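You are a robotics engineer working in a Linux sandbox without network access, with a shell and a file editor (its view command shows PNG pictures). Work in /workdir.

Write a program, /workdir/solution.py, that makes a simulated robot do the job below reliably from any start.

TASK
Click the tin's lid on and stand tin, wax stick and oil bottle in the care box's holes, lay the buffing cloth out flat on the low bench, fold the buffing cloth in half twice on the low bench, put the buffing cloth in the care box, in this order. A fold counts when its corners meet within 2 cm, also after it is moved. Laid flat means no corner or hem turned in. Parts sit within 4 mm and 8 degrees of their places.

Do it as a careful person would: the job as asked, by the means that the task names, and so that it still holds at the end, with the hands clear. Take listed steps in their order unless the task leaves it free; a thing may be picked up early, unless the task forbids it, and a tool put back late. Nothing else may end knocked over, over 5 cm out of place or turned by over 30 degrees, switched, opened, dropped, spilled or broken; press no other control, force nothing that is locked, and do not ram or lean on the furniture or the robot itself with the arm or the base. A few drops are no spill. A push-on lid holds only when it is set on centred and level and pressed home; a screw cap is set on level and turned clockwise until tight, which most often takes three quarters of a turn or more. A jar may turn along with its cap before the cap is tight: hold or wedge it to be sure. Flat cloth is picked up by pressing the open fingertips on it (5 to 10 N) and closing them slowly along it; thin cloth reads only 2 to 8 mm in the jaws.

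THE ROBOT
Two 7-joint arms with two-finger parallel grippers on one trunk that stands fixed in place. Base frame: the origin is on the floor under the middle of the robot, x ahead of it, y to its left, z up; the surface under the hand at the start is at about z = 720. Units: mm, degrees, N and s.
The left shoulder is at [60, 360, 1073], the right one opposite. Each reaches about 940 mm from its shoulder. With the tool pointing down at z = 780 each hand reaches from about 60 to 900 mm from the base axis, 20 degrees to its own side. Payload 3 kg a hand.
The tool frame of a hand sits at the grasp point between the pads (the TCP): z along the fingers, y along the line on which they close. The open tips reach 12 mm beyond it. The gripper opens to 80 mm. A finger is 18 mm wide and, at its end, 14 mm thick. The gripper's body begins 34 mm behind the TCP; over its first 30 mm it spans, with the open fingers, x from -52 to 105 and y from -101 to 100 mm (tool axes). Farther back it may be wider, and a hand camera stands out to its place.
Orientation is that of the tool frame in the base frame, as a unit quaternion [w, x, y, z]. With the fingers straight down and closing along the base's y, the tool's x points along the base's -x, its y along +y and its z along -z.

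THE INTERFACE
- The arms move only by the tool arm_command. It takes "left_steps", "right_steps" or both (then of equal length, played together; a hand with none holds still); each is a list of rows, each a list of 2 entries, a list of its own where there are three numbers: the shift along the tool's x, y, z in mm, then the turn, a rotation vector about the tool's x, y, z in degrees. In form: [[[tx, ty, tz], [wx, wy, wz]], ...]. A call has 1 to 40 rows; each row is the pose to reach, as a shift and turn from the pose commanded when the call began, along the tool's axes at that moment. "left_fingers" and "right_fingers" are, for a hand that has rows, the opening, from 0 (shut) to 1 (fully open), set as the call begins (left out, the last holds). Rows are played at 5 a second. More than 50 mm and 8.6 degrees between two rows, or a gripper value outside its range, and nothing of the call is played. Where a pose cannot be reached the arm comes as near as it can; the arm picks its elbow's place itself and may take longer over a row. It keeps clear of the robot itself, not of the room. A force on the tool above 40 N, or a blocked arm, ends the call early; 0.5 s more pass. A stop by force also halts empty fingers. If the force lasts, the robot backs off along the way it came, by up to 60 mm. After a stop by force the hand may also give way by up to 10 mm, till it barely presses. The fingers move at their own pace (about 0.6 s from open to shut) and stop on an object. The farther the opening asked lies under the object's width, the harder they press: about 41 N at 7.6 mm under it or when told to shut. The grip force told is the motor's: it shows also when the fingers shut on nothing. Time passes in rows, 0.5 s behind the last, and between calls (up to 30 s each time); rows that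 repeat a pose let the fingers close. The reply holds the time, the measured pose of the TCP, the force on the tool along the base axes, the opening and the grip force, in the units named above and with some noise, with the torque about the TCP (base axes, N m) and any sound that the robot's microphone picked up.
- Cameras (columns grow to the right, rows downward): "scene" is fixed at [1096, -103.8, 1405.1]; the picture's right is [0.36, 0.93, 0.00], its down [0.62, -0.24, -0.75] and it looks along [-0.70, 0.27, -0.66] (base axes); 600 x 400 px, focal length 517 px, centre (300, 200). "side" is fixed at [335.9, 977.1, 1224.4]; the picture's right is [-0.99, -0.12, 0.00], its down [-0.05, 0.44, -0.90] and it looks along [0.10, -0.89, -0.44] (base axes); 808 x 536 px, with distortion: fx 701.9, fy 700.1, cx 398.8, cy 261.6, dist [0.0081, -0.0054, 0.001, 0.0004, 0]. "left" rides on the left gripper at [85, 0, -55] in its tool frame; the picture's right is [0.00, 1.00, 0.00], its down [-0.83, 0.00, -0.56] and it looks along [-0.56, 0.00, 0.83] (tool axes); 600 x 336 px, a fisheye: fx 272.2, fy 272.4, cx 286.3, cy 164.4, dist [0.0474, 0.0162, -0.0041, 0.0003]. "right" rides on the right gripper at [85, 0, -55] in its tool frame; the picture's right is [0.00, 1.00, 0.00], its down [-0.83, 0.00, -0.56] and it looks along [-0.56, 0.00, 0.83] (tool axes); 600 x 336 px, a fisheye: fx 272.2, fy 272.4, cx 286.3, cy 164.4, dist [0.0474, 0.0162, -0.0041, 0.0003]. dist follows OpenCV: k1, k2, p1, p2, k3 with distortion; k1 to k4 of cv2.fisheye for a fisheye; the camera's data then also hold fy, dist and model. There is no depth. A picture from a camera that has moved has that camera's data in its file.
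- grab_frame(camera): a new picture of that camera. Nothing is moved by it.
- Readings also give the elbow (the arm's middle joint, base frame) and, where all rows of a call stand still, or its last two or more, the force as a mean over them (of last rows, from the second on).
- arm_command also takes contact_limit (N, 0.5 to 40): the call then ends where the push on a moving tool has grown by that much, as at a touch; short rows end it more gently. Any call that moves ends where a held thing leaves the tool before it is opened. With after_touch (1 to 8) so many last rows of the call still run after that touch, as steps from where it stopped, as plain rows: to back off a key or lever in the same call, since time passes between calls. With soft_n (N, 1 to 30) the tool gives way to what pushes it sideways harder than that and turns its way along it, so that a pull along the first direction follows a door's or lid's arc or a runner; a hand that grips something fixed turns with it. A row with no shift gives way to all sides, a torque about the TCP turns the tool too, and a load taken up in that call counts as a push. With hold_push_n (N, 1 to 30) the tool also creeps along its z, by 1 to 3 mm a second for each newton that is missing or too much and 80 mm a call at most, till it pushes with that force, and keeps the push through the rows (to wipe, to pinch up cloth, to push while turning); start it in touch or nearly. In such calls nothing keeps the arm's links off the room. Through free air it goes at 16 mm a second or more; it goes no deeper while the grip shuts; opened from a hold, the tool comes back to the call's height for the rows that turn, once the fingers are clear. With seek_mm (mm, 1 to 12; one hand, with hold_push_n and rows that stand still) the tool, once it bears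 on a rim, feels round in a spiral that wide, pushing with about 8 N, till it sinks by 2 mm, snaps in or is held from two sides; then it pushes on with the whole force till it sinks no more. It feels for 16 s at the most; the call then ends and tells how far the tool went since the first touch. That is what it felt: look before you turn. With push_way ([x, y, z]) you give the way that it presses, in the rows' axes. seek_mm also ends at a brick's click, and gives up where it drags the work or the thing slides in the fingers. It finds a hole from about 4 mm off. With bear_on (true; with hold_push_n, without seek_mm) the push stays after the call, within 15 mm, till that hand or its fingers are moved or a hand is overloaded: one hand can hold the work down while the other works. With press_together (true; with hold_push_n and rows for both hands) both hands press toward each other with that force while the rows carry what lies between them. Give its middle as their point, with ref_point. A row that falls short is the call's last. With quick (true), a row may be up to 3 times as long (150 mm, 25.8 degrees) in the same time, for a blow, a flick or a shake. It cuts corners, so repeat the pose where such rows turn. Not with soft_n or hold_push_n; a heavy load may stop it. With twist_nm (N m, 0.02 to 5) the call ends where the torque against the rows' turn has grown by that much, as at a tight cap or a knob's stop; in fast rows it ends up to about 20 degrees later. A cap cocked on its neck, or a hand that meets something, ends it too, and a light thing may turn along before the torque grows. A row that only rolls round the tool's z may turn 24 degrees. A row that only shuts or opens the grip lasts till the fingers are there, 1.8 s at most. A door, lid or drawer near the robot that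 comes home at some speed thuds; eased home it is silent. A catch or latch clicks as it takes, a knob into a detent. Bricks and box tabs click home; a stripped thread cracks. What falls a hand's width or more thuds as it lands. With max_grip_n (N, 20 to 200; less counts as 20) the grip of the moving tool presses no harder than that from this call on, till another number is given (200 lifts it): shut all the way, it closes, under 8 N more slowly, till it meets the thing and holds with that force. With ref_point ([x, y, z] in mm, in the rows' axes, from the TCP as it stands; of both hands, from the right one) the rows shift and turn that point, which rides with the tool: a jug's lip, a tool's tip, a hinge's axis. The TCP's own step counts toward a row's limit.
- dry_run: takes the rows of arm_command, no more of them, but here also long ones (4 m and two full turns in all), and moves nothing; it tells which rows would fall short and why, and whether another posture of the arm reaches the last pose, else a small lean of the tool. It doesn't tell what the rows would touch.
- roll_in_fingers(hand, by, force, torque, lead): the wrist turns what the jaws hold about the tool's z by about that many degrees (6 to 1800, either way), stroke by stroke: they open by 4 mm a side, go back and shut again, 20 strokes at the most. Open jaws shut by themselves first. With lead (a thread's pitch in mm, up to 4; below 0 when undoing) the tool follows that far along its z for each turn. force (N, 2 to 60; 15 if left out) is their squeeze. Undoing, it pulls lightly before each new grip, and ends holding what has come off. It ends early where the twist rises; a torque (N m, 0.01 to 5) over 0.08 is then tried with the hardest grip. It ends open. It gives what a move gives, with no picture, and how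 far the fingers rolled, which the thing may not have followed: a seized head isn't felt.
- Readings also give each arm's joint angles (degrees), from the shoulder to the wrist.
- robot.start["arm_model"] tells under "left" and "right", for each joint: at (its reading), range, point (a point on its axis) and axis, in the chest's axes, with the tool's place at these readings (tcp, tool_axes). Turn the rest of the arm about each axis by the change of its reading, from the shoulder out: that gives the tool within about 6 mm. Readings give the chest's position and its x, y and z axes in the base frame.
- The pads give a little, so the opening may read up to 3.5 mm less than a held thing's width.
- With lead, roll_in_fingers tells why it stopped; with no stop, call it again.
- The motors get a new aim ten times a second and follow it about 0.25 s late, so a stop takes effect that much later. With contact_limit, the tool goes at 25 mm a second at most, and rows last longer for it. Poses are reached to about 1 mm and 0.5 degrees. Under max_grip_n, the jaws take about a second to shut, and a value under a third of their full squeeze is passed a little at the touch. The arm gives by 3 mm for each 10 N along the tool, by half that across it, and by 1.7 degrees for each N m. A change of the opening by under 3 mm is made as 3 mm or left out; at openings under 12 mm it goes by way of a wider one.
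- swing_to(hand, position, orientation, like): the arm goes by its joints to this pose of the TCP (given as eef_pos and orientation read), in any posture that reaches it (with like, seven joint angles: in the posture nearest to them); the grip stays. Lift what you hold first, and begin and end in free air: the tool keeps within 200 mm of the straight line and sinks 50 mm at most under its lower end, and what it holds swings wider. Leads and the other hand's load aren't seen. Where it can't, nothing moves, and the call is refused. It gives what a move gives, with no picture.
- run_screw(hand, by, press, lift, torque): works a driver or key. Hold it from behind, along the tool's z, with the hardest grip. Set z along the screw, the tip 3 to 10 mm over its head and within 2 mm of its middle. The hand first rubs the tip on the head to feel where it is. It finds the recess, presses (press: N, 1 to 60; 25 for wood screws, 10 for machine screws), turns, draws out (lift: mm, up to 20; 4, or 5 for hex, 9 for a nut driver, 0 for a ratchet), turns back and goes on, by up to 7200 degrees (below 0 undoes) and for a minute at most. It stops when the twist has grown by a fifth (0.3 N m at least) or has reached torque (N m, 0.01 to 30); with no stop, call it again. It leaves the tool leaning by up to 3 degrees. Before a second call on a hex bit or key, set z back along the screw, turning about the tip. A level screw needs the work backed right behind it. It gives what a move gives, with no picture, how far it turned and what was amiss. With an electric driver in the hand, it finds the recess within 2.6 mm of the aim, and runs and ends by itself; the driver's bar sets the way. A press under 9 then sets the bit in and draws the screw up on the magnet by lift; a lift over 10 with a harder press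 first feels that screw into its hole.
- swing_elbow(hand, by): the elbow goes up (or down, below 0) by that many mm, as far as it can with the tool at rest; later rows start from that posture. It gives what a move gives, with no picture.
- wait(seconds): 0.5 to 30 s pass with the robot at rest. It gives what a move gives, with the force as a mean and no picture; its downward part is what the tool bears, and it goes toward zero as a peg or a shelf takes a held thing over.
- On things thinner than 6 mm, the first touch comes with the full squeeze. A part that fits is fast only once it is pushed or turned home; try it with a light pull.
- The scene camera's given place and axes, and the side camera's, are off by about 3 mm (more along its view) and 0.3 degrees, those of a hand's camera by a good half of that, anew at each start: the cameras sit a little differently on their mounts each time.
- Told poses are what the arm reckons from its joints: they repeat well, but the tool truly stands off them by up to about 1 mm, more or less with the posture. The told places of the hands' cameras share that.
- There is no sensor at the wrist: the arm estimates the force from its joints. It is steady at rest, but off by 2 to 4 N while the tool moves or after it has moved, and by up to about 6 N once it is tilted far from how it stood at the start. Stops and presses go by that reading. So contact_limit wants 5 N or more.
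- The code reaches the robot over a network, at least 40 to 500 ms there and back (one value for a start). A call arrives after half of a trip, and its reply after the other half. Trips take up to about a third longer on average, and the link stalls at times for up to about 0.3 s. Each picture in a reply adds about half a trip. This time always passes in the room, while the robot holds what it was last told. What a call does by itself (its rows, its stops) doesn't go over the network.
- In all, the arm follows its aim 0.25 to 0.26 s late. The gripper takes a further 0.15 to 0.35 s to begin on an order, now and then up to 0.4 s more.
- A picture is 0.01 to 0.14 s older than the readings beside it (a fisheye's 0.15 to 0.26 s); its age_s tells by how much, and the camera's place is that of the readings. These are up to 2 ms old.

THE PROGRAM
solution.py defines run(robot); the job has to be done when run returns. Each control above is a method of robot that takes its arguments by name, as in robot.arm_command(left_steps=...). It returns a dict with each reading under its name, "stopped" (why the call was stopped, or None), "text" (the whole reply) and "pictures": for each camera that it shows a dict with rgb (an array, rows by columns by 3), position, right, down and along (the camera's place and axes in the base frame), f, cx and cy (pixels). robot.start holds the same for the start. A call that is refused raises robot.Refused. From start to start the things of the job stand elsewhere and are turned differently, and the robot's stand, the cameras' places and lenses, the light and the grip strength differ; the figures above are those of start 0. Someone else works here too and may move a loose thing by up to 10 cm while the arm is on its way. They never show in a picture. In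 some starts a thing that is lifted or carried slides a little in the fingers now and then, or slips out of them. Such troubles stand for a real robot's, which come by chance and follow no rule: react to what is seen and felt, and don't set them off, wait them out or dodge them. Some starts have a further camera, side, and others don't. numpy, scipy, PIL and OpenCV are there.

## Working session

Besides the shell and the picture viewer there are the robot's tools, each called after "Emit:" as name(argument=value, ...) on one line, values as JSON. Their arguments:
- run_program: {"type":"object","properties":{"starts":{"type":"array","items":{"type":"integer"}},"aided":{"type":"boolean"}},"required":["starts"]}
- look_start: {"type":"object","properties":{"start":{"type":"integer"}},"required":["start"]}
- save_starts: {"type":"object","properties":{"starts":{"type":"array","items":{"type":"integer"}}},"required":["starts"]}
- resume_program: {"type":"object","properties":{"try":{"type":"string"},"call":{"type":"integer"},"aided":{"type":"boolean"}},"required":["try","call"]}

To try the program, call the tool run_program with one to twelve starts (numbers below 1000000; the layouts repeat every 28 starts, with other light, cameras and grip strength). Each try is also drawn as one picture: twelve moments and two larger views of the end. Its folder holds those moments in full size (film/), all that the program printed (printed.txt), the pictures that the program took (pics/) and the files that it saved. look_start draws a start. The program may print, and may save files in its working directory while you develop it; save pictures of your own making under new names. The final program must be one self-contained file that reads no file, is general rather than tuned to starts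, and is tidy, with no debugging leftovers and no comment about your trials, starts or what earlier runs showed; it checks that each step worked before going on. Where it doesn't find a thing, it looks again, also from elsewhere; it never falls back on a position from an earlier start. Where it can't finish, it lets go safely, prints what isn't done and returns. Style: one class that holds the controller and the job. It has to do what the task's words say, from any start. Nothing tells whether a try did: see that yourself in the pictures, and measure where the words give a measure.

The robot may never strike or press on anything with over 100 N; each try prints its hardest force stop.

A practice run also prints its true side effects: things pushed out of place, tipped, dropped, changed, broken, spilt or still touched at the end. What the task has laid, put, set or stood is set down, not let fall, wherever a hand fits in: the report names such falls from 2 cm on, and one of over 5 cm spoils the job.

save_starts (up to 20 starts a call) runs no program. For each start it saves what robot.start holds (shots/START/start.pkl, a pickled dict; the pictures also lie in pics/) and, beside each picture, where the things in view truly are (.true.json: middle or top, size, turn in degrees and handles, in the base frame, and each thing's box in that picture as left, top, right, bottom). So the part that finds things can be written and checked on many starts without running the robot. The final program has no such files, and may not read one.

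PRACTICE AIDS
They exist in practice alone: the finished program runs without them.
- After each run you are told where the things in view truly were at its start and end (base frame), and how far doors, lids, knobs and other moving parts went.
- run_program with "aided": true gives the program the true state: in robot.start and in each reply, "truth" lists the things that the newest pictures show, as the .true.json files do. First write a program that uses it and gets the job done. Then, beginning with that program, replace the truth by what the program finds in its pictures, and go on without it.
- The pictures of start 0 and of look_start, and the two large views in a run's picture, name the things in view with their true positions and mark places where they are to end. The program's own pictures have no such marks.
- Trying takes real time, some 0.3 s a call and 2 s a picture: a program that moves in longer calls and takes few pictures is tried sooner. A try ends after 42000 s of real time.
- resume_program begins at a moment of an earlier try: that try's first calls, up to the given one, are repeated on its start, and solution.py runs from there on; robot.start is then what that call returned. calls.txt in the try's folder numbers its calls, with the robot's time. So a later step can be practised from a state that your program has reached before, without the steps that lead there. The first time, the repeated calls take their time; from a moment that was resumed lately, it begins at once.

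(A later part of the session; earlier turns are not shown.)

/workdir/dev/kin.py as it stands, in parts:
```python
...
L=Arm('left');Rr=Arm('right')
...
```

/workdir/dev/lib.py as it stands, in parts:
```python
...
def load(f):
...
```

View /workdir/dev/m.png

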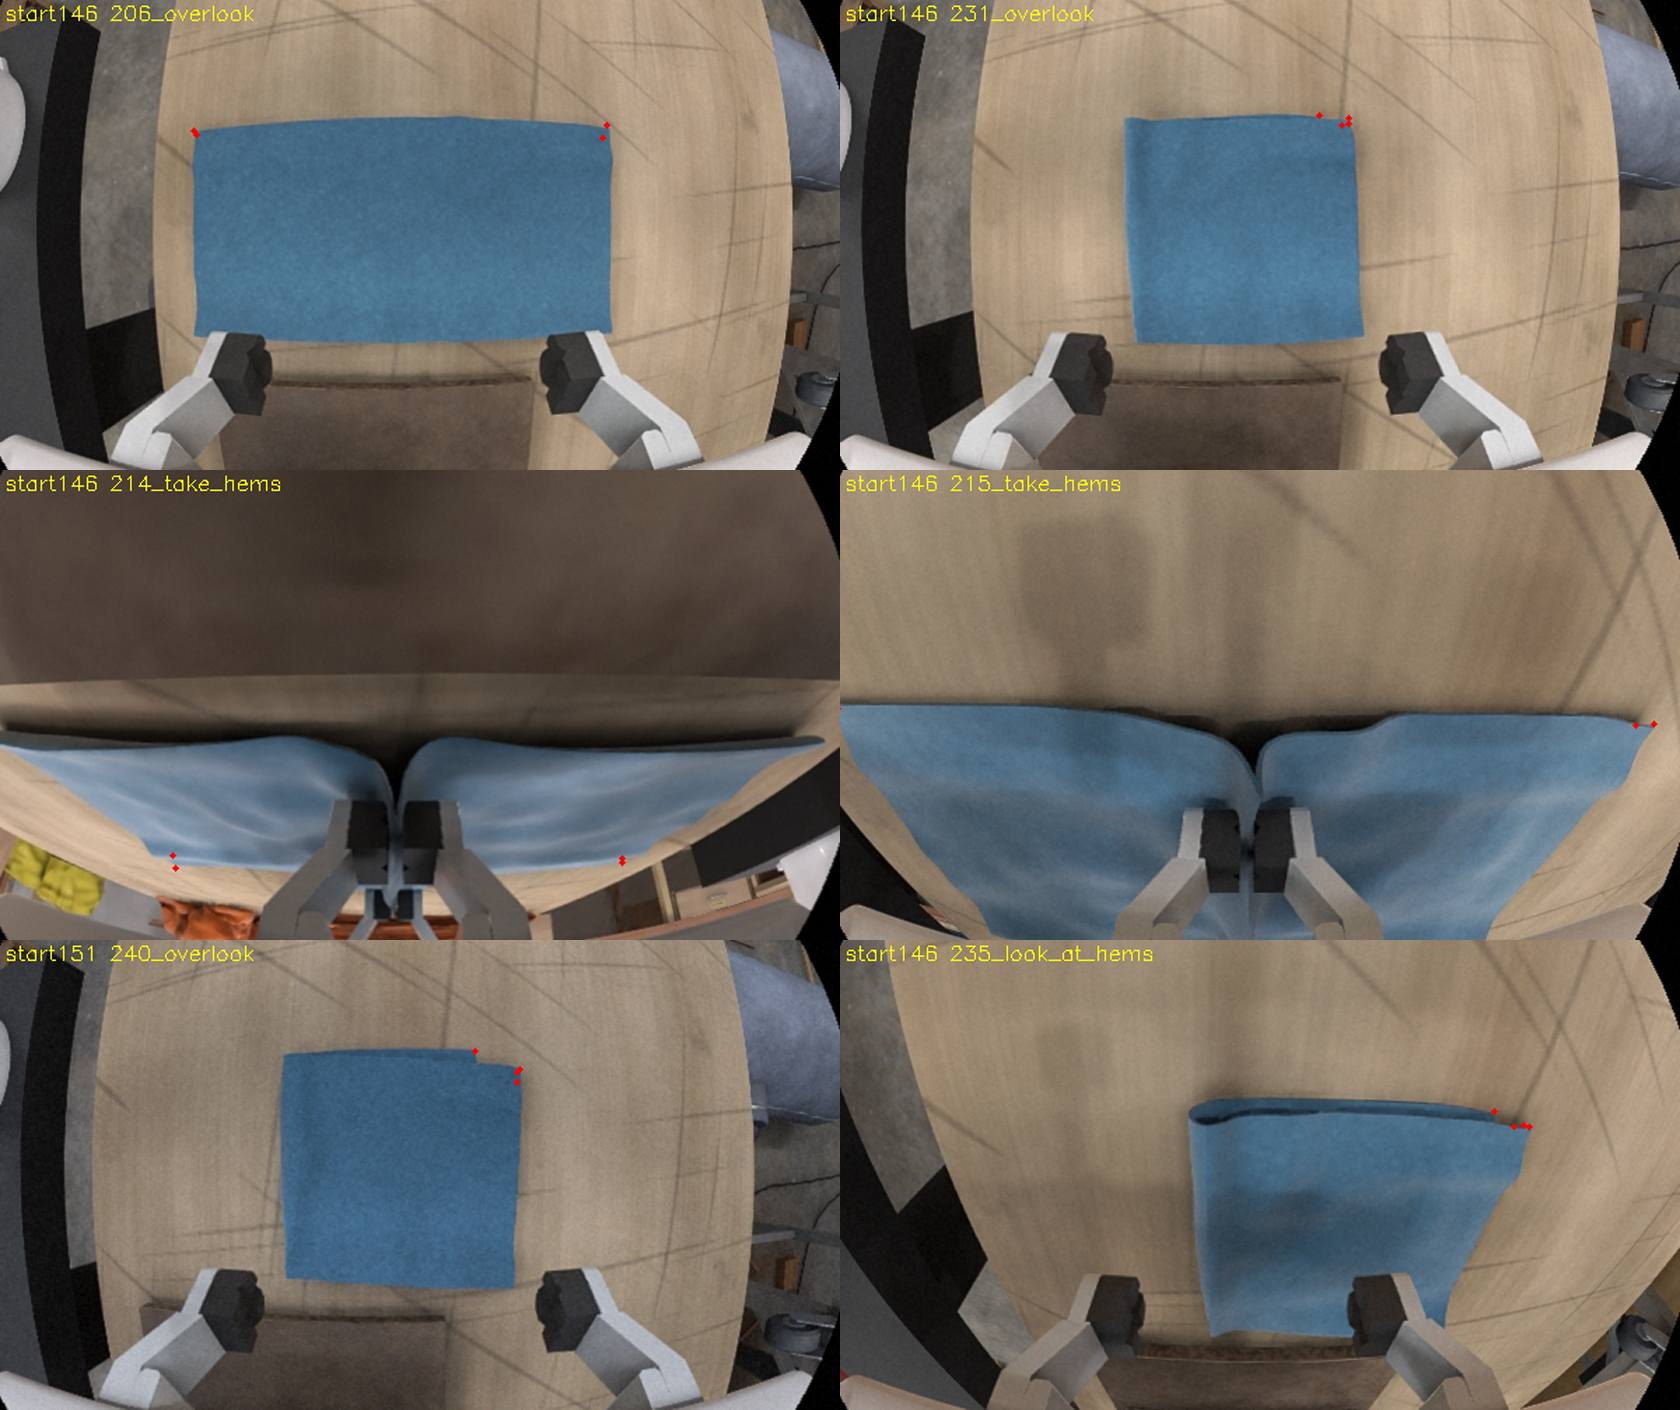

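```bash
cd /workdir && python - <<'E'
import pickle,glob,numpy as np
for s in (146,151):
    for f in sorted(glob.glob(f'runs/015_start{s}/p*.pkl'))[-16:]:
        d=pickle.load(open(f,'rb'))
        b=[t for t in d['truth'] or [] if t['name']=='care box']
        print(f[5:],b and (b[0].get('centre'),b[0].get('turn'), b[0].get('yaw')))
d=pickle.load(open('runs/015_start146/p231_overlook.pkl','rb'))
print([t for t in d['truth'] if 'cloth' in t['name']])
E
awk '/#248 l/{f=1} f' runs/015_start146/log.txt | cut -c1-200 | head -14
```

```text
015_start146/p208_look_at_hems.pkl (None, None, -89.0)
015_start146/p209_look_at_hems.pkl (None, None, -89.0)
015_start146/p214_take_hems.pkl (None, None, -89.0)
015_start146/p215_take_hems.pkl (None, None, -89.0)
015_start146/p225_overlook.pkl (None, None, -89.0)
015_start146/p228_overlook.pkl (None, None, -89.0)
015_start146/p231_overlook.pkl (None, None, -89.0)
015_start146/p234_look_at_hems.pkl (None, None, -89.0)
015_start146/p235_look_at_hems.pkl (None, None, -89.0)
015_start146/p240_take_hems.pkl (None, None, -89.0)
015_start146/p241_take_hems.pkl (None, None, -89.0)
015_start146/p258_overlook.pkl (None, None, -89.0)
015_start146/p260_overlook.pkl (None, None, -89.0)
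015_start146/p263_overlook.pkl (None, None, -89.0)
015_start146/p265_overlook.pkl (None, None, -89.0)
015_start146/p267_overlook.pkl (None, None, -89.0)
015_start151/p213_overlook.pkl (None, None, -89.0)
015_start151/p215_overlook.pkl (None, None, -89.0)
015_start151/p217_overlook.pkl (None, None, -89.0)
015_start151/p219_look_at_hems.pkl (None, None, -89.0)
015_start151/p220_look_at_hems.pkl (None, None, -89.0)
015_start151/p225_take_hems.pkl (None, None, -89.0)
015_start151/p226_take_hems.pkl (None, None, -89.0)
015_start151/p235_overlook.pkl (None, None, -89.0)
015_start151/p238_overlook.pkl (None, None, -89.0)
015_start151/p240_overlook.pkl (None, None, -89.0)
015_start151/p242_look_at_hems.pkl (None, None, -89.0)
015_start151/p243_look_at_hems.pkl (None, None, -89.0)
015_start151/p248_take_hems.pkl (None, None, -89.0)
015_start151/p249_take_hems.pkl (None, None, -89.0)
015_start151/p266_overlook.pkl (None, None, -89.0)
015_start151/p268_overlook.pkl (None, None, -89.0)
[{'name': 'buffing cloth', 'centre': [551.0, 258.0, 725.0], 'corners': [[645.0, 175.0, 745.0], [638.0, 343.0, 728.0], [459.0, 341.0, 733.0], [469.0, 166.0, 734.0]], 'top_z': 745.0, 'own_corners': [[616.0, 347.0, 721.0], [634.0, 339.0, 721.0], [640.0, 341.0, 722.0], [638.0, 343.0, 728.0]], 'lies_open': 0.26}]
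  #248 l t=492.2 rt=2412 n=4  at [ 441. -104.  835.] err [-0.3  0.   0.2] 0.0 F [ 1. -2. -0.] op 43.4 J [25, 32, 26, 116, -22, 37, -25]  
  #248 r t=492.2 rt=2412 n=4  at [ 441. -237.  834.] err [-0.4 -0.6 -0.6] 0.3 F [ 2.  1. -0.] op 44.2 J [-64, 22, 69, 158, -11, 14, -75]  
  #249 r t=495.4 rt=2417 n=8  at [ 431. -235. 1019.] err [ 1.1  1.5 -1.3] 0.3 F [ 0.  2. -0.] op 44.2 J [-115, 33, 135, 150, -28, 58, -40]  
  #249 l t=495.4 rt=2417 n=8  at [442.  63. 891.] err [ 0.5 -0.6  0.7] 0.3 F [ 1. -1.  0.] op 43.4 J [6, 8, 32, 140, -7, 33, -47]  
  #250 r t=500.1 rt=2424 n=1 swing at [ 572. -187.  999.] err [ 0.5  0.5 -0.7] 0.2 F [ 0.  0. -0.] op 44.2 J [2, 4, 17, 125, -2, 51, -60]  
  #251 l t=503.0 rt=2429 n=16  at [489. -88. 900.] err [-27.   82.5  -4.6] 32.9 F [ 0. -0.  0.] op 79.6 J [23, 31, 24, 103, -4, 58, 15]  {'left hand out of reach, approached as far as the arm can': 'r
FATAL ^^^^^^^^^^^^
  File "solution.py", line 533, in move
    return self.play({hand: path[1:] + path[-1:] * rest for hand, path in paths.items()}, fingers, **options)
           ~~~~~~~~~^^^^^^^^^^^^^^^^^^^^^^^^^^^^^^^^^^^^^^^^^^^^^^^^^^^^^^^^^^^^^^^^^^^^^^^^^^^^^^^^^^^^^^^^^
  File "solution.py", line 522, in play
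    raise RuntimeError(stopped or 'an arm fell short')
RuntimeError: an arm fell short
```

```bash
cd /workdir && python - <<'E'
import pickle,glob,numpy as np
for s in (146,151,143,145):
    last=None
    for f in sorted(glob.glob(f'runs/015_start{s}/p*.pkl')):
        d=pickle.load(open(f,'rb'))
        b=[t for t in d['truth'] or [] if t['name']=='care box']
        if b:
            v={k:x for k,x in b[0].items() if k in('middle','top','yaw','top_centre','position','size')}
            if v!=last: print(f[5:],v if last else b[0])
            last=v
E
ls runs/015_start146/film; cat runs/015_start146/calls.txt | tail -25 | cut -c1-150
```

```text
015_start146/p003_overlook.pkl {'name': 'care box', 'top': [500.0, -169.0, 743.0], 'size': [219.0, 222.0], 'yaw': -90.0}
015_start146/p202_overlook.pkl {'top': [505.0, -178.0, 743.0], 'size': [219.0, 222.0], 'yaw': -89.0}
015_start151/p003_overlook.pkl {'name': 'care box', 'top': [450.0, -169.0, 743.0], 'size': [219.0, 222.0], 'yaw': -90.0}
015_start151/p213_overlook.pkl {'top': [453.0, -179.0, 743.0], 'size': [219.0, 222.0], 'yaw': -89.0}
015_start143/p003_overlook.pkl {'name': 'care box', 'top': [500.0, -69.0, 743.0], 'size': [219.0, 222.0], 'yaw': -90.0}
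015_start143/p293_overlook.pkl {'top': [504.0, -79.0, 743.0], 'size': [219.0, 222.0], 'yaw': -89.0}
015_start145/p003_overlook.pkl {'name': 'care box', 'top': [450.0, -219.0, 743.0], 'size': [219.0, 222.0], 'yaw': -90.0}
015_start145/p229_overlook.pkl {'top': [453.0, -231.0, 743.0], 'size': [219.0, 222.0], 'yaw': -89.0}
00_0s.png
01_26s.png
02_51s.png
03_88s.png
04_117s.png
05_147s.png
06_185s.png
07_231s.png
08_272s.png
09_379s.png
10_433s.png
11_533s.png
243 479.8 s grab_frame
244 481.5 s swing_elbow
245 487.0 s arm_command
246 488.7 s arm_command
247 490.4 s arm_command
248 492.2 s arm_command
249 495.4 s arm_command
250 500.1 s swing_to
251 503.0 s arm_command
252 505.0 s arm_command
253 506.7 s arm_command
254 508.4 s arm_command
255 511.2 s arm_command
256 512.8 s swing_to
257 516.5 s arm_command
258 516.9 s grab_frame
259 519.0 s arm_command
260 519.4 s grab_frame
261 522.1 s swing_to
262 524.8 s arm_command
263 525.2 s grab_frame
264 528.3 s arm_command
265 528.7 s grab_frame
266 531.8 s arm_command
267 532.2 s grab_frame
```

```bash
cd /workdir && awk '/== flat/{f=1} /== halved/{f=0} f' runs/015_start146/log.txt | cut -c1-170 | grep -v "corner \[" | head -40; python - <<'E'
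import pickle,glob,numpy as np
for s in (146,):
    for f in sorted(glob.glob(f'/workdir/runs/015_start{s}/p*.pkl'))[-26:-16]:
        d=pickle.load(open(f,'rb'))
        print(f[-26:],[(t['name'][:6],t.get('top') or t.get('centre')) for t in d['truth'] if t['name'][:4] in('care','oil ','wax ') or 'board' in t['name']])
E
```

```text
  == flat
  #186 r t=368.0 rt=1680 n=12  at [571. 185. 829.] err [-0.3 -0.6  0.7] 0.3 F [-0.  2. -0.] op 59.8 J [40, 53, 9, 74, -9, 53, -39]  
  #186 l t=368.0 rt=1680 n=12  at [573. 495. 828.] err [ 1.2 -0.4  0.4] 0.1 F [-0. -0. -1.] op 60.1 J [-37, 23, 21, 131, -17, 29, -93]  
  #187 picture right look_at_hems 
     cloth [[392, 164, 721], [748, 165, 722], [748, 516, 723], [395, 520, 723]] top 726.0 open 1.0
  #188 picture left look_at_hems 
     cloth [[392, 164, 721], [748, 165, 722], [748, 516, 723], [395, 520, 723]] top 726.0 open 1.0
  #189 r t=370.9 rt=1695 n=4  at [571. 178. 738.] err [0.5 0.2 1.2] 0.3 F [ 1.  1. -1.] op 39.8 J [40, 62, 8, 72, -10, 47, -38]  
  #189 l t=370.9 rt=1695 n=4  at [573. 501. 738.] err [ 1.  -0.4  0.6] 0.5 F [ 1.  1. -0.] op 40.0 J [-32, 36, 14, 126, -25, 20, -88]  
  #190 r t=373.0 rt=1707 n=6 hold_p at [571. 178. 734.] err [ 0.9  0.4 -3.2] 0.4 F [ 0. -0.  9.] op 39.8 J [40, 63, 9, 71, -10, 46, -39]  
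  #190 l t=373.0 rt=1707 n=6 hold_p at [573. 501. 734.] err [ 1.2 -0.5 -3.4] 0.5 F [-3. -0.  9.] op 40.0 J [-32, 37, 13, 126, -25, 19, -88]  
  #191 r t=379.1 rt=1744 n=2 hold_p at [571. 179. 734.] err [-0.2  0.9 -0.2] 0.3 F [2. 2. 8.] op 2.6 J [40, 63, 9, 71, -10, 46, -38]  
  #191 l t=379.1 rt=1744 n=2 hold_p at [574. 502. 734.] err [0.2 0.3 0. ] 0.5 F [0. 0. 8.] op 2.9 J [-32, 37, 14, 126, -25, 20, -88]  
  #192 r t=380.4 rt=1752 n=2  at [570. 178. 747.] err [-0.6 -0.8 -4.3] 0.2 F [2. 0. 0.] op 2.6 J [40, 61, 9, 72, -10, 47, -38]  
  #192 l t=380.4 rt=1752 n=2  at [573. 501. 747.] err [-0.8 -0.8 -4.7] 0.2 F [ 1. -1. -1.] op 2.9 J [-33, 35, 15, 127, -24, 21, -89]  
  #193 r t=385.5 rt=1783 n=21  at [360. 384. 910.] err [ 0.5  0.3 -1.2] 0.2 F [2. 1. 0.] op 2.6 J [68, 58, 0, 52, 0, 65, 68]  
  #193 l t=385.5 rt=1783 n=21  at [684. 384. 911.] err [-0.4  0.1  0.3] 0.3 F [ 0.  0. -0.] op 2.9 J [-38, 30, 39, 109, -25, 49, -166]  
    peek 194 hanging [[347, 396, 734], [348, 394, 734], [702, 385, 738], [703, 401, 738]]
  #195 l t=387.9 rt=1797 n=1 elbow at [685. 384. 911.] err [ 0.7 -0.3  0.3] 0.3 F [-0. -2. -0.] op 2.9 J [-7, 24, 5, 110, -3, 46, -180]  {'left hand out of reach, approac
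  #196 r t=391.7 rt=1821 n=14  at [360. 184. 741.] err [-0.3 -0.2  0.2] 0.3 F [0. 0. 1.] op 2.6 J [62, 44, -1, 108, 2, 29, 60]  
  #196 l t=391.7 rt=1821 n=14  at [684. 184. 742.] err [-0.5  0.3  0.6] 0.4 F [ 0. -1.  1.] op 2.9 J [10, 47, 6, 102, -8, 32, -160]  
  #197 l t=393.4 rt=1831 n=4  at [684. 157. 741.] err [-0.4  0.6  0.2] 0.4 F [ 0. -2. -1.] op 29.9 J [12, 48, 6, 99, -8, 33, -157]  
  #197 r t=393.4 rt=1831 n=4  at [358. 159. 742.] err [-1.5  2.7  0.6] 0.2 F [-2.  8.  0.] op 28.6 J [61, 41, -1, 113, 2, 26, 59]  
  #198 l t=394.7 rt=1839 n=2  at [684. 157. 741.] err [-0.3  0.5  0.3] 0.4 F [ 0. -2. -0.] op 29.9 J [12, 48, 6, 99, -8, 33, -157]  
  #198 r t=394.7 rt=1839 n=2  at [358. 159. 742.] err [ 0.  -0.1  0. ] 0.0 F [-2.  8.  0.] op 28.3 J [61, 41, -1, 113, 2, 26, 59]  
  #199 l t=396.4 rt=1847 n=4  at [683. 157. 811.] err [-1.3  0.4  0.1] 0.4 F [ 0.  0. -1.] op 29.9 J [12, 39, 6, 102, -6, 38, -158]  
  #199 r t=396.4 rt=1847 n=4  at [360. 156. 811.] err [ 1.2 -3.1 -0.8] 0.3 F [ 1.  1. -2.] op 29.6 J [61, 31, -2, 116, 2, 32, 59]  
  #200 r t=401.1 rt=1859 n=14  at [ 430. -150. 1020.] err [0.2 0.6 0.3] 0.2 F [1. 1. 0.] op 29.6 J [47, -18, -17, 145, -7, 52, -45]  
  #200 l t=401.1 rt=1859 n=14  at [683. 157. 891.] err [-1.   0.5  0.8] 0.4 F [-0. -2. -0.] op 29.9 J [11, 31, 8, 103, -6, 46, -159]  
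  #201 l t=405.6 rt=1867 n=18  at [ 518.  273. 1097.] err [-1.2  1.3 -0.2] 0.4 F [ 3. -2. -2.] op 80.1 J [23, -8, 0, 125, -32, 79, -57]  
  #202 picture left overlook 
     cloth [[345, 341, 723], [347, 337, 721], [700, 336, 721], [701, 345, 728]] top 734.0 open 0.5
  #203 l t=408.1 rt=1873 n=5  at [ 608.  193. 1097.] err [-1.3  1.5 -0.2] 0.4 F [ 2. -1. -1.] op 80.1 J [25, 12, 2, 100, -30, 85, -56]  
  #204 picture left overlook 
     cloth [[345, 341, 723], [347, 337, 721], [700, 336, 721], [701, 345, 728]] top 734.0 open 0.5
  #205 l t=411.0 rt=1879 n=7  at [525. 216. 927.] err [-0.6 -0.1 -0.3] 0.3 F [ 2. -1. -2.] op 80.1 J [24, 11, 2, 128, -34, 63, -41]  
  #206 picture left overlook 
     cloth [[345, 341, 723], [347, 337, 721], [700, 336, 721], [701, 345, 728]] top 734.0 open 0.5
start146/p171_overlook.pkl [('wax st', [510.0, -13.0, 774.0]), ('oil bo', [571.0, -14.0, 789.0]), ('care b', [500.0, -169.0, 743.0]), ('care b', [500.0, -130.0, 757.0]), ('care k', [500.0, -80.0, 735.0])]
t146/p173_look_at_hems.pkl [('wax st', [510.0, -13.0, 774.0]), ('oil bo', [571.0, -14.0, 789.0]), ('care b', [500.0, -169.0, 743.0]), ('care k', [500.0, -80.0, 735.0]), ('care b', [500.0, -130.0, 757.0])]
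t146/p174_look_at_hems.pkl [('wax st', [510.0, -13.0, 774.0]), ('oil bo', [571.0, -14.0, 789.0]), ('care b', [500.0, -169.0, 743.0]), ('care k', [500.0, -80.0, 735.0]), ('care b', [500.0, -130.0, 757.0])]
start146/p181_overlook.pkl [('wax st', [510.0, -13.0, 774.0]), ('oil bo', [571.0, -14.0, 789.0]), ('care b', [500.0, -169.0, 743.0]), ('care b', [500.0, -130.0, 757.0]), ('care k', [500.0, -80.0, 735.0])]
start146/p184_overlook.pkl [('wax st', [510.0, -13.0, 774.0]), ('oil bo', [571.0, -14.0, 789.0]), ('care b', [500.0, -169.0, 743.0]), ('care b', [500.0, -130.0, 757.0]), ('care k', [500.0, -80.0, 735.0])]
t146/p187_look_at_hems.pkl [('wax st', [510.0, -13.0, 774.0]), ('oil bo', [571.0, -14.0, 789.0]), ('care b', [500.0, -169.0, 743.0]), ('care k', [500.0, -80.0, 735.0]), ('care b', [500.0, -130.0, 757.0])]
t146/p188_look_at_hems.pkl [('wax st', [510.0, -13.0, 774.0]), ('oil bo', [571.0, -14.0, 789.0]), ('care b', [500.0, -169.0, 743.0]), ('care k', [500.0, -80.0, 735.0]), ('care b', [500.0, -130.0, 757.0])]
start146/p202_overlook.pkl [('wax st', [512.0, -22.0, 774.0]), ('oil bo', [572.0, -21.0, 789.0]), ('care b', [505.0, -178.0, 743.0]), ('care b', [504.0, -139.0, 757.0]), ('care k', [503.0, -89.0, 735.0])]
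start146/p204_overlook.pkl [('wax st', [512.0, -22.0, 774.0]), ('oil bo', [572.0, -21.0, 789.0]), ('care b', [505.0, -178.0, 743.0]), ('care b', [504.0, -139.0, 757.0]), ('care k', [503.0, -89.0, 735.0])]
start146/p206_overlook.pkl [('wax st', [512.0, -22.0, 774.0]), ('oil bo', [572.0, -21.0, 789.0]), ('care b', [505.0, -178.0, 743.0]), ('care b', [504.0, -139.0, 757.0]), ('care k', [503.0, -89.0, 735.0])]
```

```bash
cd /workdir && cat dev/story.sh; for s in 152 157; do echo == $s; grep -n "ERROR" runs/015_start$s/log.txt | head -3; n=$(grep -n "ERROR an arm" runs/015_start$s/log.txt | head -1 | cut -d: -f1); sed -n "$((n-22)),$((n+6))p" runs/015_start$s/log.txt | grep -v "cloth \[" | sed 's/rt=[0-9]* //; s/err .* F/F/' | cut -c1-210; done
```

```text
#!/bin/bash
for d in "$@"; do echo "== $d $(head -1 $d/log.txt | cut -c9-)"; grep -E "sheet|ERROR|apex|FATAL|  == " $d/log.txt | sed -e 's/TRUE open/T/' -e 's/  sheet area/ s/' -e 's/ top [0-9]*//' -e 's/ diag.*\] z/ z/' | cut -c1-140; done
== 152
311:ERROR an arm fell short
  #212 l t=378.1 n=16  at [496. 302. 899.] F [ 0. -1.  0.] op 80.1 J [19, -1, -11, 149, 0, 32, 10]  
  #213 l t=380.3 n=7  at [496. 301. 738.] F [-0. -0.  1.] op 40.0 J [15, 28, -4, 144, 17, 8, -3]  
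  #214 l t=382.2 n=6 hold_p at [496. 301. 734.] F [-6.  0. 21.] op 40.0 J [15, 29, -4, 144, 17, 8, -3]  
  #215 l t=388.1 n=2 hold_p at [496. 301. 734.] F [-0.  0.  2.] op 2.8 J [16, 29, -5, 144, 17, 8, -3]  
  #216 l t=389.2 n=2  at [495. 301. 749.] F [ 0. -0. -2.] op 2.8 J [17, 26, -6, 145, 16, 10, -2]  
  #217 l t=394.2 n=18  at [ 476.  289. 1401.] F [-1.  1. -2.] op 2.8 J [37, -16, -21, 85, -6, 110, -75]  
  #217 r t=394.2 n=18  at [ 431.   14. 1118.] F [ 1. -0.  4.] op 80.1 J [95, -28, -48, 145, 56, 13, -89]  
  #218 picture right catch_lowest_corner 
  #219 l t=396.6 n=6  at [ 477.  289. 1359.] F [-0. -0.  0.] op 2.8 J [37, -20, -20, 95, -7, 103, -74]  
  #219 r t=396.6 n=6  at [ 506.  109. 1023.] F [ 0. -2.  4.] op 80.1 J [157, -29, -110, 121, 54, 23, -105]  
  #220 r t=397.9 n=3  at [ 508.  109. 1023.] F [-0. -2.  4.] op 80.1 J [158, -30, -111, 121, 53, 23, -105]  
  #221 picture right catch_lowest_corner 
  #222 r t=404.3 n=15  at [ 368.  161. 1024.] F [-1.  1.  3.] op 80.1 J [155, -65, -86, 135, -128, 60, 88]  
  #223 picture right catch_lowest_corner 
  #224 r t=407.1 n=9  at [ 433.  120. 1023.] F [0. 0. 5.] op 80.1 J [144, -70, -94, 129, -118, 26, 50]  
  #225 picture right catch_lowest_corner 
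    tip [492. 273. 972.] miss 3.3
  #226 r t=409.3 n=10  at [468. 161. 992.] F [ 0. -1.  3.] op 80.1 J [153, -99, -97, 108, -164, 4, 64]  {'right hand out of reach, approached as far as the arm can': 'row 6 (row 6: joint 2, 5 at its end (1 is a
ERROR an arm fell short
  #227 l t=410.4 n=2  at [ 477.  289. 1359.] F [ 0.  1. -0.] op 2.8 J [37, -20, -20, 96, -7, 103, -74]  
  #227 r t=410.4 n=2  at [468. 161. 992.] F [ 0. -1.  3.] op 80.1 J [153, -99, -97, 108, -164, 4, 64]  
  #228 l t=411.3 n=1  at [ 477.  289. 1359.] F [-0.  1. -1.] op 2.8 J [37, -20, -20, 95, -7, 104, -74]  
  #228 r t=411.3 n=1  at [468. 160. 992.] F [ 0. -1.  4.] op 80.1 J [153, -99, -97, 109, -164, 4, 64]  
  #229 r t=412.2 n=1 elbow at [468. 160. 992.] F [ 0. -1.  4.] op 80.1 J [153, -99, -97, 109, -164, 4, 64]  {'right hand out of reach, approached as far as the arm can': 'row 1'}
  #230 r t=415.4 n=21  at [468. 160. 991.] F [-0.  0.  2.] op 80.1 J [164, -70, -91, 106, -73, 67, 15]  {'right hand out of reach, approached as far as the arm can': 'row 11 (row 11: joint 1 at its end (1 is at
== 157
172:ERROR no neighbouring corner came out
294:ERROR an arm fell short
  #195 l t=346.1 n=15  at [461. 310. 900.] F [ 2. -0.  0.] op 79.6 J [5, -6, 2, 155, 0, 31, 0]  
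  #196 l t=348.2 n=7  at [460. 308. 739.] F [ 2. -2.  1.] op 39.6 J [6, 25, 0, 151, -3, 4, 2]  
  #197 l t=350.5 n=6 hold_p at [460. 308. 734.] F [3. 0. 2.] op 39.6 J [6, 26, 0, 151, -3, 3, 2] stopped in row 6 (left hand): the force on the tool passed its limit at 40 N (the readings are from after the sto
  #198 l t=356.4 n=2 hold_p at [460. 308. 734.] F [ 3. -1.  2.] op 2.6 J [6, 26, 0, 151, -3, 3, 2]  
  #199 l t=357.4 n=2  at [461. 308. 750.] F [ 4. -1.  0.] op 2.6 J [6, 23, 1, 152, -3, 5, 2]  
  #200 l t=362.4 n=18  at [ 481.  291. 1400.] F [ 3. -2. -1.] op 2.8 J [18, -14, -6, 84, -1, 110, -79]  
  #200 r t=362.4 n=18  at [ 431.   17. 1119.] F [0. 2. 0.] op 80.0 J [98, -30, -50, 146, 51, 11, -85]  
  #201 picture right catch_lowest_corner 
  #202 l t=364.6 n=6  at [ 481.  290. 1384.] F [ 2. -2.  1.] op 2.8 J [18, -16, -6, 88, -2, 107, -79]  
  #202 r t=364.6 n=6  at [ 487.  115. 1024.] F [ 1.  2. -1.] op 80.0 J [154, -31, -105, 124, 53, 19, -104]  
  #203 r t=365.9 n=3  at [ 487.  115. 1024.] F [ 1.  2. -1.] op 80.0 J [155, -31, -105, 124, 53, 19, -104]  
  #204 picture right catch_lowest_corner 
  #205 r t=372.3 n=15  at [ 347.  166. 1024.] F [1. 2. 1.] op 80.0 J [156, -64, -86, 137, -128, 62, 90]  
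  #206 picture right catch_lowest_corner 
  #207 r t=375.1 n=9  at [ 412.  124. 1023.] F [-1.  1.  1.] op 80.0 J [144, -70, -93, 131, -120, 28, 54]  
  #208 picture right catch_lowest_corner 
    tip [ 458.  196. 1002.] miss 2.1
  #209 r t=377.2 n=10  at [ 437.   92. 1017.] F [ 2.  1. -1.] op 80.0 J [140, -99, -97, 123, -164, 4, 63]  {'right hand out of reach, approached as far as the arm can': 'row 6 (row 6: joint 2, 5 at its end (1 i
ERROR an arm fell short
  #210 l t=378.3 n=2  at [ 481.  290. 1384.] F [ 2. -1.  3.] op 2.8 J [17, -16, -6, 88, -2, 107, -79]  
  #210 r t=378.3 n=2  at [ 437.   92. 1017.] F [ 2.  1. -1.] op 80.0 J [140, -99, -97, 123, -164, 4, 63]  
  #211 l t=379.1 n=1  at [ 481.  290. 1384.] F [ 2. -1.  3.] op 2.8 J [17, -16, -6, 88, -2, 107, -79]  
  #211 r t=379.1 n=1  at [ 437.   92. 1017.] F [ 2.  1. -1.] op 80.0 J [140, -99, -97, 123, -164, 4, 63]  
  #212 r t=380.1 n=1 elbow at [ 437.   92. 1017.] F [ 2.  1. -1.] op 80.0 J [140, -99, -97, 123, -164, 4, 63]  {'right hand out of reach, approached as far as the arm can': 'row 1'}
  #213 r t=382.2 n=19  at [ 437.   93. 1017.] F [0. 2. 0.] op 80.0 J [164, -31, -121, 112, -146, -18, 103]  {'right hand out of reach, approached as far as the arm can': 'row 6 (row 6: joint 1 at its end (1 is 
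```

```bash
cd /workdir && cat dev/kin.py; cat dev/fake3.py
```

```text
import numpy as np, pickle
from scipy.spatial.transform import Rotation as Rot
d=pickle.load(open('/workdir/shots/0/start.pkl','rb'))
CH=np.array([0,0,1073.0])
DOWN = np.diag([-1.0, 1.0, -1.0])
def rz(d): return Rot.from_euler('z', d, degrees=True).as_matrix()
def ry(d): return Rot.from_euler('y', d, degrees=True).as_matrix()
def rx(d): return Rot.from_euler('x', d, degrees=True).as_matrix()
def rod(a,t):
    K=np.array([[0,-a[2],a[1]],[a[2],0,-a[0]],[-a[1],a[0],0]]); return np.eye(3)+np.sin(t)*K+(1-np.cos(t))*K@K
class Arm:
    def __init__(s,h):
        m=d['arm_model'][h]; s.q0=np.array(m['at']); s.lim=np.array(m['range']); s.P=np.array(m['point']); s.A=np.array(m['axis']); s.A/=np.linalg.norm(s.A,axis=1)[:,None]
        s.tcp=np.array(m['tcp']); s.R0=Rot.from_matrix(np.array(m['tool_axes']).T).as_matrix()
    def fk(s,q):
        R=np.eye(3); t=np.zeros(3); P=[];A=[]
        for i in range(7):
            p=R@s.P[i]+t; a=R@s.A[i]; P.append(p+CH);A.append(a)
            Q=rod(a,np.radians(q[i]-s.q0[i])); R=Q@R; t=Q@(t-p)+p
        return R@s.tcp+t+CH,R@s.R0,np.array(P),np.array(A)
    def ik(s,p,R,q,it=60,w=0.02):
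        q=np.array(q,float)
        mid=s.lim.mean(1); half=(s.lim[:,1]-s.lim[:,0])/2
        for k in range(it):
            p0,R0,P,A=s.fk(q)
            e=np.r_[p-p0,200*Rot.from_matrix(R@R0.T).as_rotvec()]
            if k>3 and np.linalg.norm(e)<0.1: break
            J=np.vstack([np.cross(A,p0-P).T,200*A.T])
            u=(q-mid)/half
            W=np.diag(np.clip(1-u**8,0.01,1))
            Ji=W@J.T@np.linalg.inv(J@W@J.T+100*np.eye(6))
            dq=Ji@e+(np.eye(7)-Ji@J)@(-w*u**5)*(k<it-15)
            dq*=min(1,0.2/max(np.abs(dq).max(),1e-9))
            q=np.clip(q+np.degrees(dq),s.lim[:,0],s.lim[:,1])
        p0,R0,P,A=s.fk(q)
        return q,np.linalg.norm(p-p0),np.degrees(Rot.from_matrix(R@R0.T).magnitude())
    def move(s,q,p,R,verbose=True,name=''):
        p=np.array(p,float); p0,R0,_,_=s.fk(q); rv=Rot.from_matrix(R0.T@R).as_rotvec()
        n=int(max(np.linalg.norm(p-p0)/40,np.degrees(np.linalg.norm(rv))/8))+1; worst=0; zmin=1e9
        for t in np.arange(1,n+1)/n:
            q,e,a=s.ik(p0+(p-p0)*t,R0@Rot.from_rotvec(rv*t).as_matrix(),q,it=25); worst=max(worst,e+a*3); zmin=min(zmin,s.fk(q)[2][3:,2].min())
        P=s.fk(q)[2]
        if verbose: print(name,'q',q.round().astype(int),'err %.1f %.1f worst %.1f'%(e,a,worst),'elbow',P[3].round(),'wrist',P[4].round(),'zmin %.0f'%zmin,'marg %.0f'%min((q-s.lim[:,0]).min(),(s.lim[:,1]-q).min()))
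        return q
def frame(z,x):
    z=np.array(z,float); z/=np.linalg.norm(z); x=np.array(x,float); x-=z*(x@z); x/=np.linalg.norm(x)
    return np.column_stack([x,np.cross(z,x),z])
L=Arm('left');Rr=Arm('right')
if __name__=='__main__':
    print(L.fk([4.8, 29.5, 1.3, 139.5, -3.4, 10.8, 9.4])[0], Rr.fk([49.4, 20.5, 5.3, 124.8, -3.3, 34.8, 57.1])[0])
    def hz(az,el=0): return [np.cos(np.radians(az))*np.cos(np.radians(el)),np.sin(np.radians(az))*np.cos(np.radians(el)),np.sin(np.radians(el))]
    for az in (30,45,60,90):
      for nm,x in (('camup',[0,0,1]),('camdown',[0,0,-1])):
        q=Rr.move(Rr.q0,[500,200,1000],frame(hz(az),x),name=f'R az{az} {nm}')
        q=Rr.move(q,[500,200,1450],frame(hz(az),x),name=f'   high')
    for az in (-10,-45,-60,-90):
      for nm,x in (('camup',[0,0,1]),('camdown',[0,0,-1])):
        q=L.move(L.q0,[600,100,1000],frame(hz(az),x),name=f'L az{az} {nm}')
import sys,os; sys.path[:0]=['/workdir','/workdir/dev']
import numpy as np, cv2, inspect
import fake2; from fake2 import S, NS
def poly(P):
    P=np.array([S.at(p,722) for p in P]); return np.vstack([np.linspace(a,b,int(np.linalg.norm(b-a)/2),endpoint=False) for a,b in zip(P,np.roll(P,-1,0))])
def install(f):
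    bx,by=f.box.middle[:2]; f.cl=poly([(bx-70,by+400),(bx-90,by+520),(bx+50,by+560),(bx+90,by+380)])
    S.cloth_outline=lambda p,m,*a,**k:f.cl
    J=S.CareBoxJob
    if not hasattr(J,'o'): J.o={k:getattr(J,k) for k in ('let_go','picture','smooth')}
    def let_go(job,hands,*a_,**k):
        who=inspect.stack()[1].function; who=inspect.stack()[2].function if who=='lay_doubled' else who
        l,r=job.aim['left'][0][:2],job.aim['right'][0][:2]; X=np.array([1.,0]); Y=np.array([0,1.])
        if who=='take_next_corner': u=S.unit(l-r); f.cl=poly([r,l,r+240*u+240*np.array([u[1],-u[0]])])
        if who=='lay_outward': x=max(r[0]-165,bx-75); f.cl=poly([(x,r[1]-10),(x,r[1]+335),(x+240,r[1]+335),(x+240,r[1]-10)])
        if who=="lay_inward": a=r-(10,14); f.cl=poly([a,a+350*Y,a+320*X+350*Y,a+320*X])
        if who=='fold_once': a=r-(14,10); f.cl=poly([a,a+175*Y,a+175*Y+350*X,a+350*X])
        if who=='fold_again': a=r-(10,14); f.cl=poly([a,a+175*Y,a+175*X+175*Y,a+175*X])
        if os.environ.get('VERB'): print('  ',who,(r-(bx,by)).round(),(l-(bx,by)).round())
        return J.o['let_go'](job,hands,*a_,**k)
    J.let_go=let_go
    def smooth(job,c):
        J.o['smooth'](job,c); a=job.aim['right'][0][:2]-(14,13); X=np.array([1.,0]); Y=np.array([0,1.]); f.cl=poly([a,a+350*Y,a+350*X+350*Y,a+350*X])
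        if os.environ.get('VERB'): print('   smooth',(a-(bx,by)).round())
    J.smooth=smooth
    def picture(job,hand):
        p,a=job.pose(hand); return {'position':p+a@S.CAMERA_AT}
    J.picture=picture; J.peek=lambda *a:None
    S.lowest_sight=lambda p:S.unit(f.c['left'][0]+(30,-20,-410)-p['position'])
if __name__=='__main__':
    os.chdir(os.environ.get('T','/workdir/dev/tmp'))
    for n in map(int,sys.argv[1:]):
        open('log.txt','w').close(); f=fake2.Fake(n); install(f); S.run(f); os.rename('log.txt',f'log{n}.txt')
        print(n,f.box.middle,'t %.0f'%f.t,{k:(o.middle-f.box.middle).round().astype(int).tolist() for k,o in f.obj.items()},'dry fails',open(f'log{n}.txt').read().count('FAIL'))
        os.system(f'grep -B1 -A0 ERROR log{n}.txt | cut -c1-200|head -8; grep -A12 FATAL log{n}.txt|head -14')
```

```bash
cd /workdir && python -c "
import sys; sys.path.insert(0,'dev')
from kin import *
print(L.lim.tolist(), Rr.lim.tolist())"; for s in 146 151 143; do echo == $s; n=$(grep -n "picture right catch" runs/015_start$s/log.txt | head -1 | cut -d: -f1); sed -n "$((n-1)),$((n+45))p" runs/015_start$s/log.txt | grep -E "^  #[0-9]+ r" | sed 's/rt=[0-9]* //; s/err .* J/J/; s/t=[0-9.]* //' | cut -c1-90; done
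```

```text
[[-164.0, 164.0], [-99.0, 99.0], [-164.0, 164.0], [6.0, 174.0], [-164.0, 164.0], [-33.0, 179.0], [-209.0, 119.0]] [[-164.0, 164.0], [-99.0, 99.0], [-164.0, 164.0], [6.0, 174.0], [-164.0, 164.0], [-33.0, 179.0], [-209.0, 119.0]]
== 146
  #116 r n=6  at [ 525.  158. 1022.] J [44, 20, -3, 109, 80, 43, -112]  
  #117 r n=3  at [ 525.  159. 1023.] J [44, 20, -3, 109, 80, 43, -112]  
  #119 r n=15  at [ 385.  210. 1023.] J [115, 31, -54, 104, 165, -6, -134]  
  #121 r n=9  at [ 449.  169. 1023.] J [81, 14, -26, 118, 115, 16, -118]  
  #123 r n=10  at [526. 386. 989.] J [70, 55, -22, 71, 148, 46, -138]  
  #124 r n=3  at [525. 386. 989.] J [70, 55, -22, 71, 148, 46, -138]  
  #125 r n=14  at [ 793.  177. 1076.] J [61, 68, -57, 48, 69, 38, -78]  
  #128 r n=1 elbow at [ 792.  178. 1075.] J [45, 56, -16, 53, 22, 26, -64]  {'right hand o
  #129 r n=24  at [424. 176. 762.] J [69, 45, -14, 102, 17, 35, -44]  
  #140 r n=12  at [ 451.  175. 1082.] J [71, 21, -21, 90, 8, 70, -40]  
  #143 r n=4  at [ 405.  177. 1086.] J [74, 16, -19, 96, 6, 68, -36]  
== 151
  #116 r n=23  at [ 431.   69. 1117.] J [48, -11, -1, 136, 82, 26, -101]  
  #118 r n=6  at [ 504.  161. 1023.] J [46, 18, -2, 112, 82, 41, -113]  
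  #119 r n=3  at [ 504.  161. 1023.] J [46, 18, -2, 112, 82, 41, -113]  
  #121 r n=15  at [ 363.  213. 1023.] J [121, 32, -58, 106, 165, -6, -131]  
  #123 r n=9  at [ 428.  171. 1023.] J [91, 14, -34, 120, 118, 16, -119]  
  #125 r n=10  at [504. 408. 994.] J [76, 58, -29, 69, 153, 45, -134]  
  #126 r n=3  at [504. 408. 994.] J [76, 58, -29, 69, 153, 45, -134]  
  #127 r n=14  at [ 792.  177. 1078.] J [63, 70, -63, 49, 75, 39, -78]  
  #129 r n=1 elbow at [ 792.  177. 1078.] J [43, 55, -13, 53, 17, 25, -61]  {'right hand o
  #130 r n=24  at [422. 177. 762.] J [63, 44, -7, 103, 9, 34, -40]  
  #141 r n=12  at [ 450.  178. 1082.] J [64, 21, -12, 90, 5, 70, -39]  
  #143 r n=3  at [ 519.  178. 1110.] J [58, 30, -12, 72, 6, 79, -44]  
  #145 r n=10 quick at [ 520.  177. 1110.] J [58, 30, -12, 72, 6, 79, -44]  
== 143
  #205 r n=23  at [ 432.   88. 1119.] J [50, -8, 0, 133, 82, 25, -100]  
  #207 r n=6  at [ 527.  180. 1023.] J [45, 22, -2, 106, 79, 42, -110]  
  #208 r n=3  at [ 527.  179. 1024.] J [45, 22, -2, 106, 79, 42, -110]  
  #210 r n=15  at [ 386.  231. 1024.] J [112, 33, -49, 100, 154, -8, -121]  
  #212 r n=9  at [ 451.  190. 1024.] J [84, 17, -27, 115, 114, 16, -115]  
  #214 r n=10  at [520. 388. 979.] J [71, 56, -23, 72, 150, 47, -138]  
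  #215 r n=3  at [519. 388. 979.] J [71, 56, -23, 72, 150, 47, -138]  
  #216 r n=14  at [ 714.  276. 1076.] J [69, 69, -57, 48, 71, 35, -70]  
  #218 r n=1 elbow at [ 715.  276. 1077.] J [53, 57, -16, 52, 23, 24, -56]  {'right hand o
  #219 r n=23  at [366. 276. 759.] J [77, 54, -15, 86, 17, 43, -34]  
  #230 r n=12  at [ 452.  275. 1082.] J [69, 42, -18, 57, 12, 83, -37]  
  #232 r n=6  at [ 320.  276. 1087.] J [80, 26, -16, 82, 7, 74, -26]  
  #234 r n=22  at [600. 277. 757.] J [49, 75, -2, 49, 27, 40, -60]  
```

```bash
cd /workdir && cat dev/fake2.py | cut -c1-220 | head -90
```

```text
import sys,pickle,json,glob,copy,os; sys.path[:0]=['/workdir','/workdir/dev']
import numpy as np
from kin import L,Rr,Rot
import solution as S
from types import SimpleNamespace as NS
AZ={2:95,7:90,12:90,19:178,22:180,24:90,4:92,23:205,3:-172,20:172}
class Fake:
    class Refused(Exception): pass
    def __init__(s,n):
        s.start=pickle.load(open(f'/workdir/shots/{n}/start.pkl','rb')); th={}
        for f in glob.glob(f'/workdir/shots/{n}/pics/*.true.json'):
            for t in json.load(open(f))['things']:
                if 'centre' in t: th[t['name']]=t
        s.th=th; s.start['truth']=list(th.values())
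        s.obj={}
        for k in ('open tin','lid','stick','bottle'):
            t=th[S.TRUE[k]]; s.obj[k]=NS(middle=np.array(t['centre']),axes=S.turn(S.UP,AZ[n])@S.turn((0,1,0),t['tilt']) if t['tilt'] else S.turn(S.UP,t['yaw']),match=0.9,score=1)
        s.box=NS(middle=S.at(th['care box']['centre'],0),axes=np.eye(3))
        S.spot_box=lambda p:s.box; S.fit_box=lambda v,b:(s.box,np.zeros(2),.8)
        S.search=lambda name,*a:copy.deepcopy(s.obj.get(name)); S.matcher=lambda name,*a,**k:name; S.climb=lambda name,*a,**k:copy.deepcopy(s.obj[name])
        S.dev_picture=lambda *a:None
        s.arm={'left':L,'right':Rr}; s.q={h:np.array(s.start[h+'_joint angles']) for h in s.arm}
        s.c={h:s.arm[h].fk(s.q[h])[:2] for h in s.arm}; s.t=0; s.op={h:80 for h in s.arm}; s.held={}
    def reply(s,stopped=None):
        r={k:v for k,v in s.start.items() if k!='arm_model'}; r['heard']='snap' if 'tin' in s.obj else None; r['clock']=round(s.t,1); r['pictures']={}; r['stopped']=stopped
        for h in s.arm:
            p,R,_,_=s.arm[h].fk(s.q[h]); x,y,z,w=Rot.from_matrix(R).as_quat()
            r[h+'_eef_pos']=p.tolist(); r[h+'_orientation']=[w,x,y,z]; r[h+'_joint angles']=s.q[h].tolist(); r[h+'_opening']=s.op[h]
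        return r
    def arm_command(s,**k):
        stop=None; short={}
        for h in s.arm:
            if h+'_fingers' in k:
                w=80*k[h+'_fingers']
                if w==0:
                    s.op[h]=s.op[h] if h in s.held else 2
                    for n,o in s.obj.items():
                        if np.linalg.norm(o.middle-s.c[h][0])<35 and h not in s.held:
                            s.held[h]=(n,(o.middle-s.c[h][0])@s.c[h][1],s.c[h][1].T@o.axes); s.op[h]=2*S.radius(n)-1
                else:
                    s.op[h]=w
                    if h in s.held:
                        o=s.obj[s.held.pop(h)[0]]
                        if S.tilt(o)<40: o.axes=S.turn(S.UP,S.azimuth(o.axes[:,0]))
            if h+'_steps' in k:
                p0,R0=s.c[h]; rows=k[h+'_steps']; assert len(rows)<=40; prev=(p0,R0)
                for t,w in rows:
                    p=p0+R0@np.array(t); R=R0@Rot.from_rotvec(w,degrees=True).as_matrix()
                    assert np.linalg.norm(p-prev[0])<=(150 if k.get("quick") else 50.01) and S.angle_between(R,prev[1])<=8.6,(np.linalg.norm(p-prev[0]),S.angle_between(R,prev[1]))
                    prev=(p,R); s.q[h],e,a=s.arm[h].ik(p,R,s.q[h],it=25); s.c[h]=s.arm[h].fk(s.q[h])[:2]
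                    if e+3*a>4: print('short',h,round(e+3*a),p.round(),s.q[h].round()); short={h+' hand out of reach':1}; break
                    if h in s.held:
                        n,m,a=s.held[h]; o=s.obj[n]; o.middle=p+R@m; o.axes=R@a; X=S.outside(n,o)
                        if 'contact_limit' in k:
                            if n=='lid' and o.middle[2]<s.obj['open tin'].middle[2]+16:
                                s.obj['tin']=s.obj.pop('open tin'); del s.obj['lid']; s.held[h]=('tin',m+(0,0,12),a); stop='touch'; break
                            if (X[:,2]-S.terrain(s.box,X)).min()<0.5: stop='touch'; break
        s.t+=len(rows)/5+0.7
        return dict(s.reply(stop),**short)
    def dry_run(s,**k):
        for h in s.arm:
            if h+'_steps' in k:
                p0,R0=s.c[h]; q=s.q[h]; assert len(k[h+'_steps'])<=40
                for i,(t,w) in enumerate(k[h+'_steps']):
                    p=p0+R0@np.array(t); R=R0@Rot.from_rotvec(w,degrees=True).as_matrix()
                    q,e,a=s.arm[h].ik(p,R,q,it=30)
                    if e+3*a>2: return {h+' hand would fall short':f'row {i} {e:.0f} {a:.0f} {q.round()}'}
        return {}
    def swing_to(s,hand,position,orientation,like):
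        w,x,y,z=orientation; s.q[hand],e,a=s.arm[hand].ik(np.array(position),Rot.from_quat([x,y,z,w]).as_matrix(),like); assert e<1
        s.c[hand]=s.arm[hand].fk(s.q[hand])[:2]; s.t+=2.5; return s.reply()
    def swing_elbow(s,hand,by):
        q=s.q[hand].copy()
        for k in range(12):
            q2=q.copy(); q2[2]-=np.clip(q[2],-6,6); q2[0]+=np.clip(q[2],-6,6)*0.5; q2,e,a=s.arm[hand].ik(*s.c[hand],q2,it=25)
            if e+3*a<1: q=q2
        s.q[hand]=q; s.t+=2; return s.reply()
    def grab_frame(s,camera):
        s.t+=0.3
        return {'pictures':{camera:dict(s.start['pictures'][camera])},'truth':s.start['truth']}
if __name__=='__main__':
    os.chdir('/workdir/dev/tmp')
    for n in map(int,sys.argv[1:]):
        open('log.txt','w').close(); f=Fake(n); S.run(f); os.rename('log.txt',f'log{n}.txt')
        print(n,'t %.0f'%f.t,{k:(o.middle-f.box.middle).round().astype(int).tolist() for k,o in f.obj.items()},'dry fails',open(f'log{n}.txt').read().count('FAIL'))
        os.system(f'grep -A6 ERROR log{n}.txt | cut -c1-200')
```

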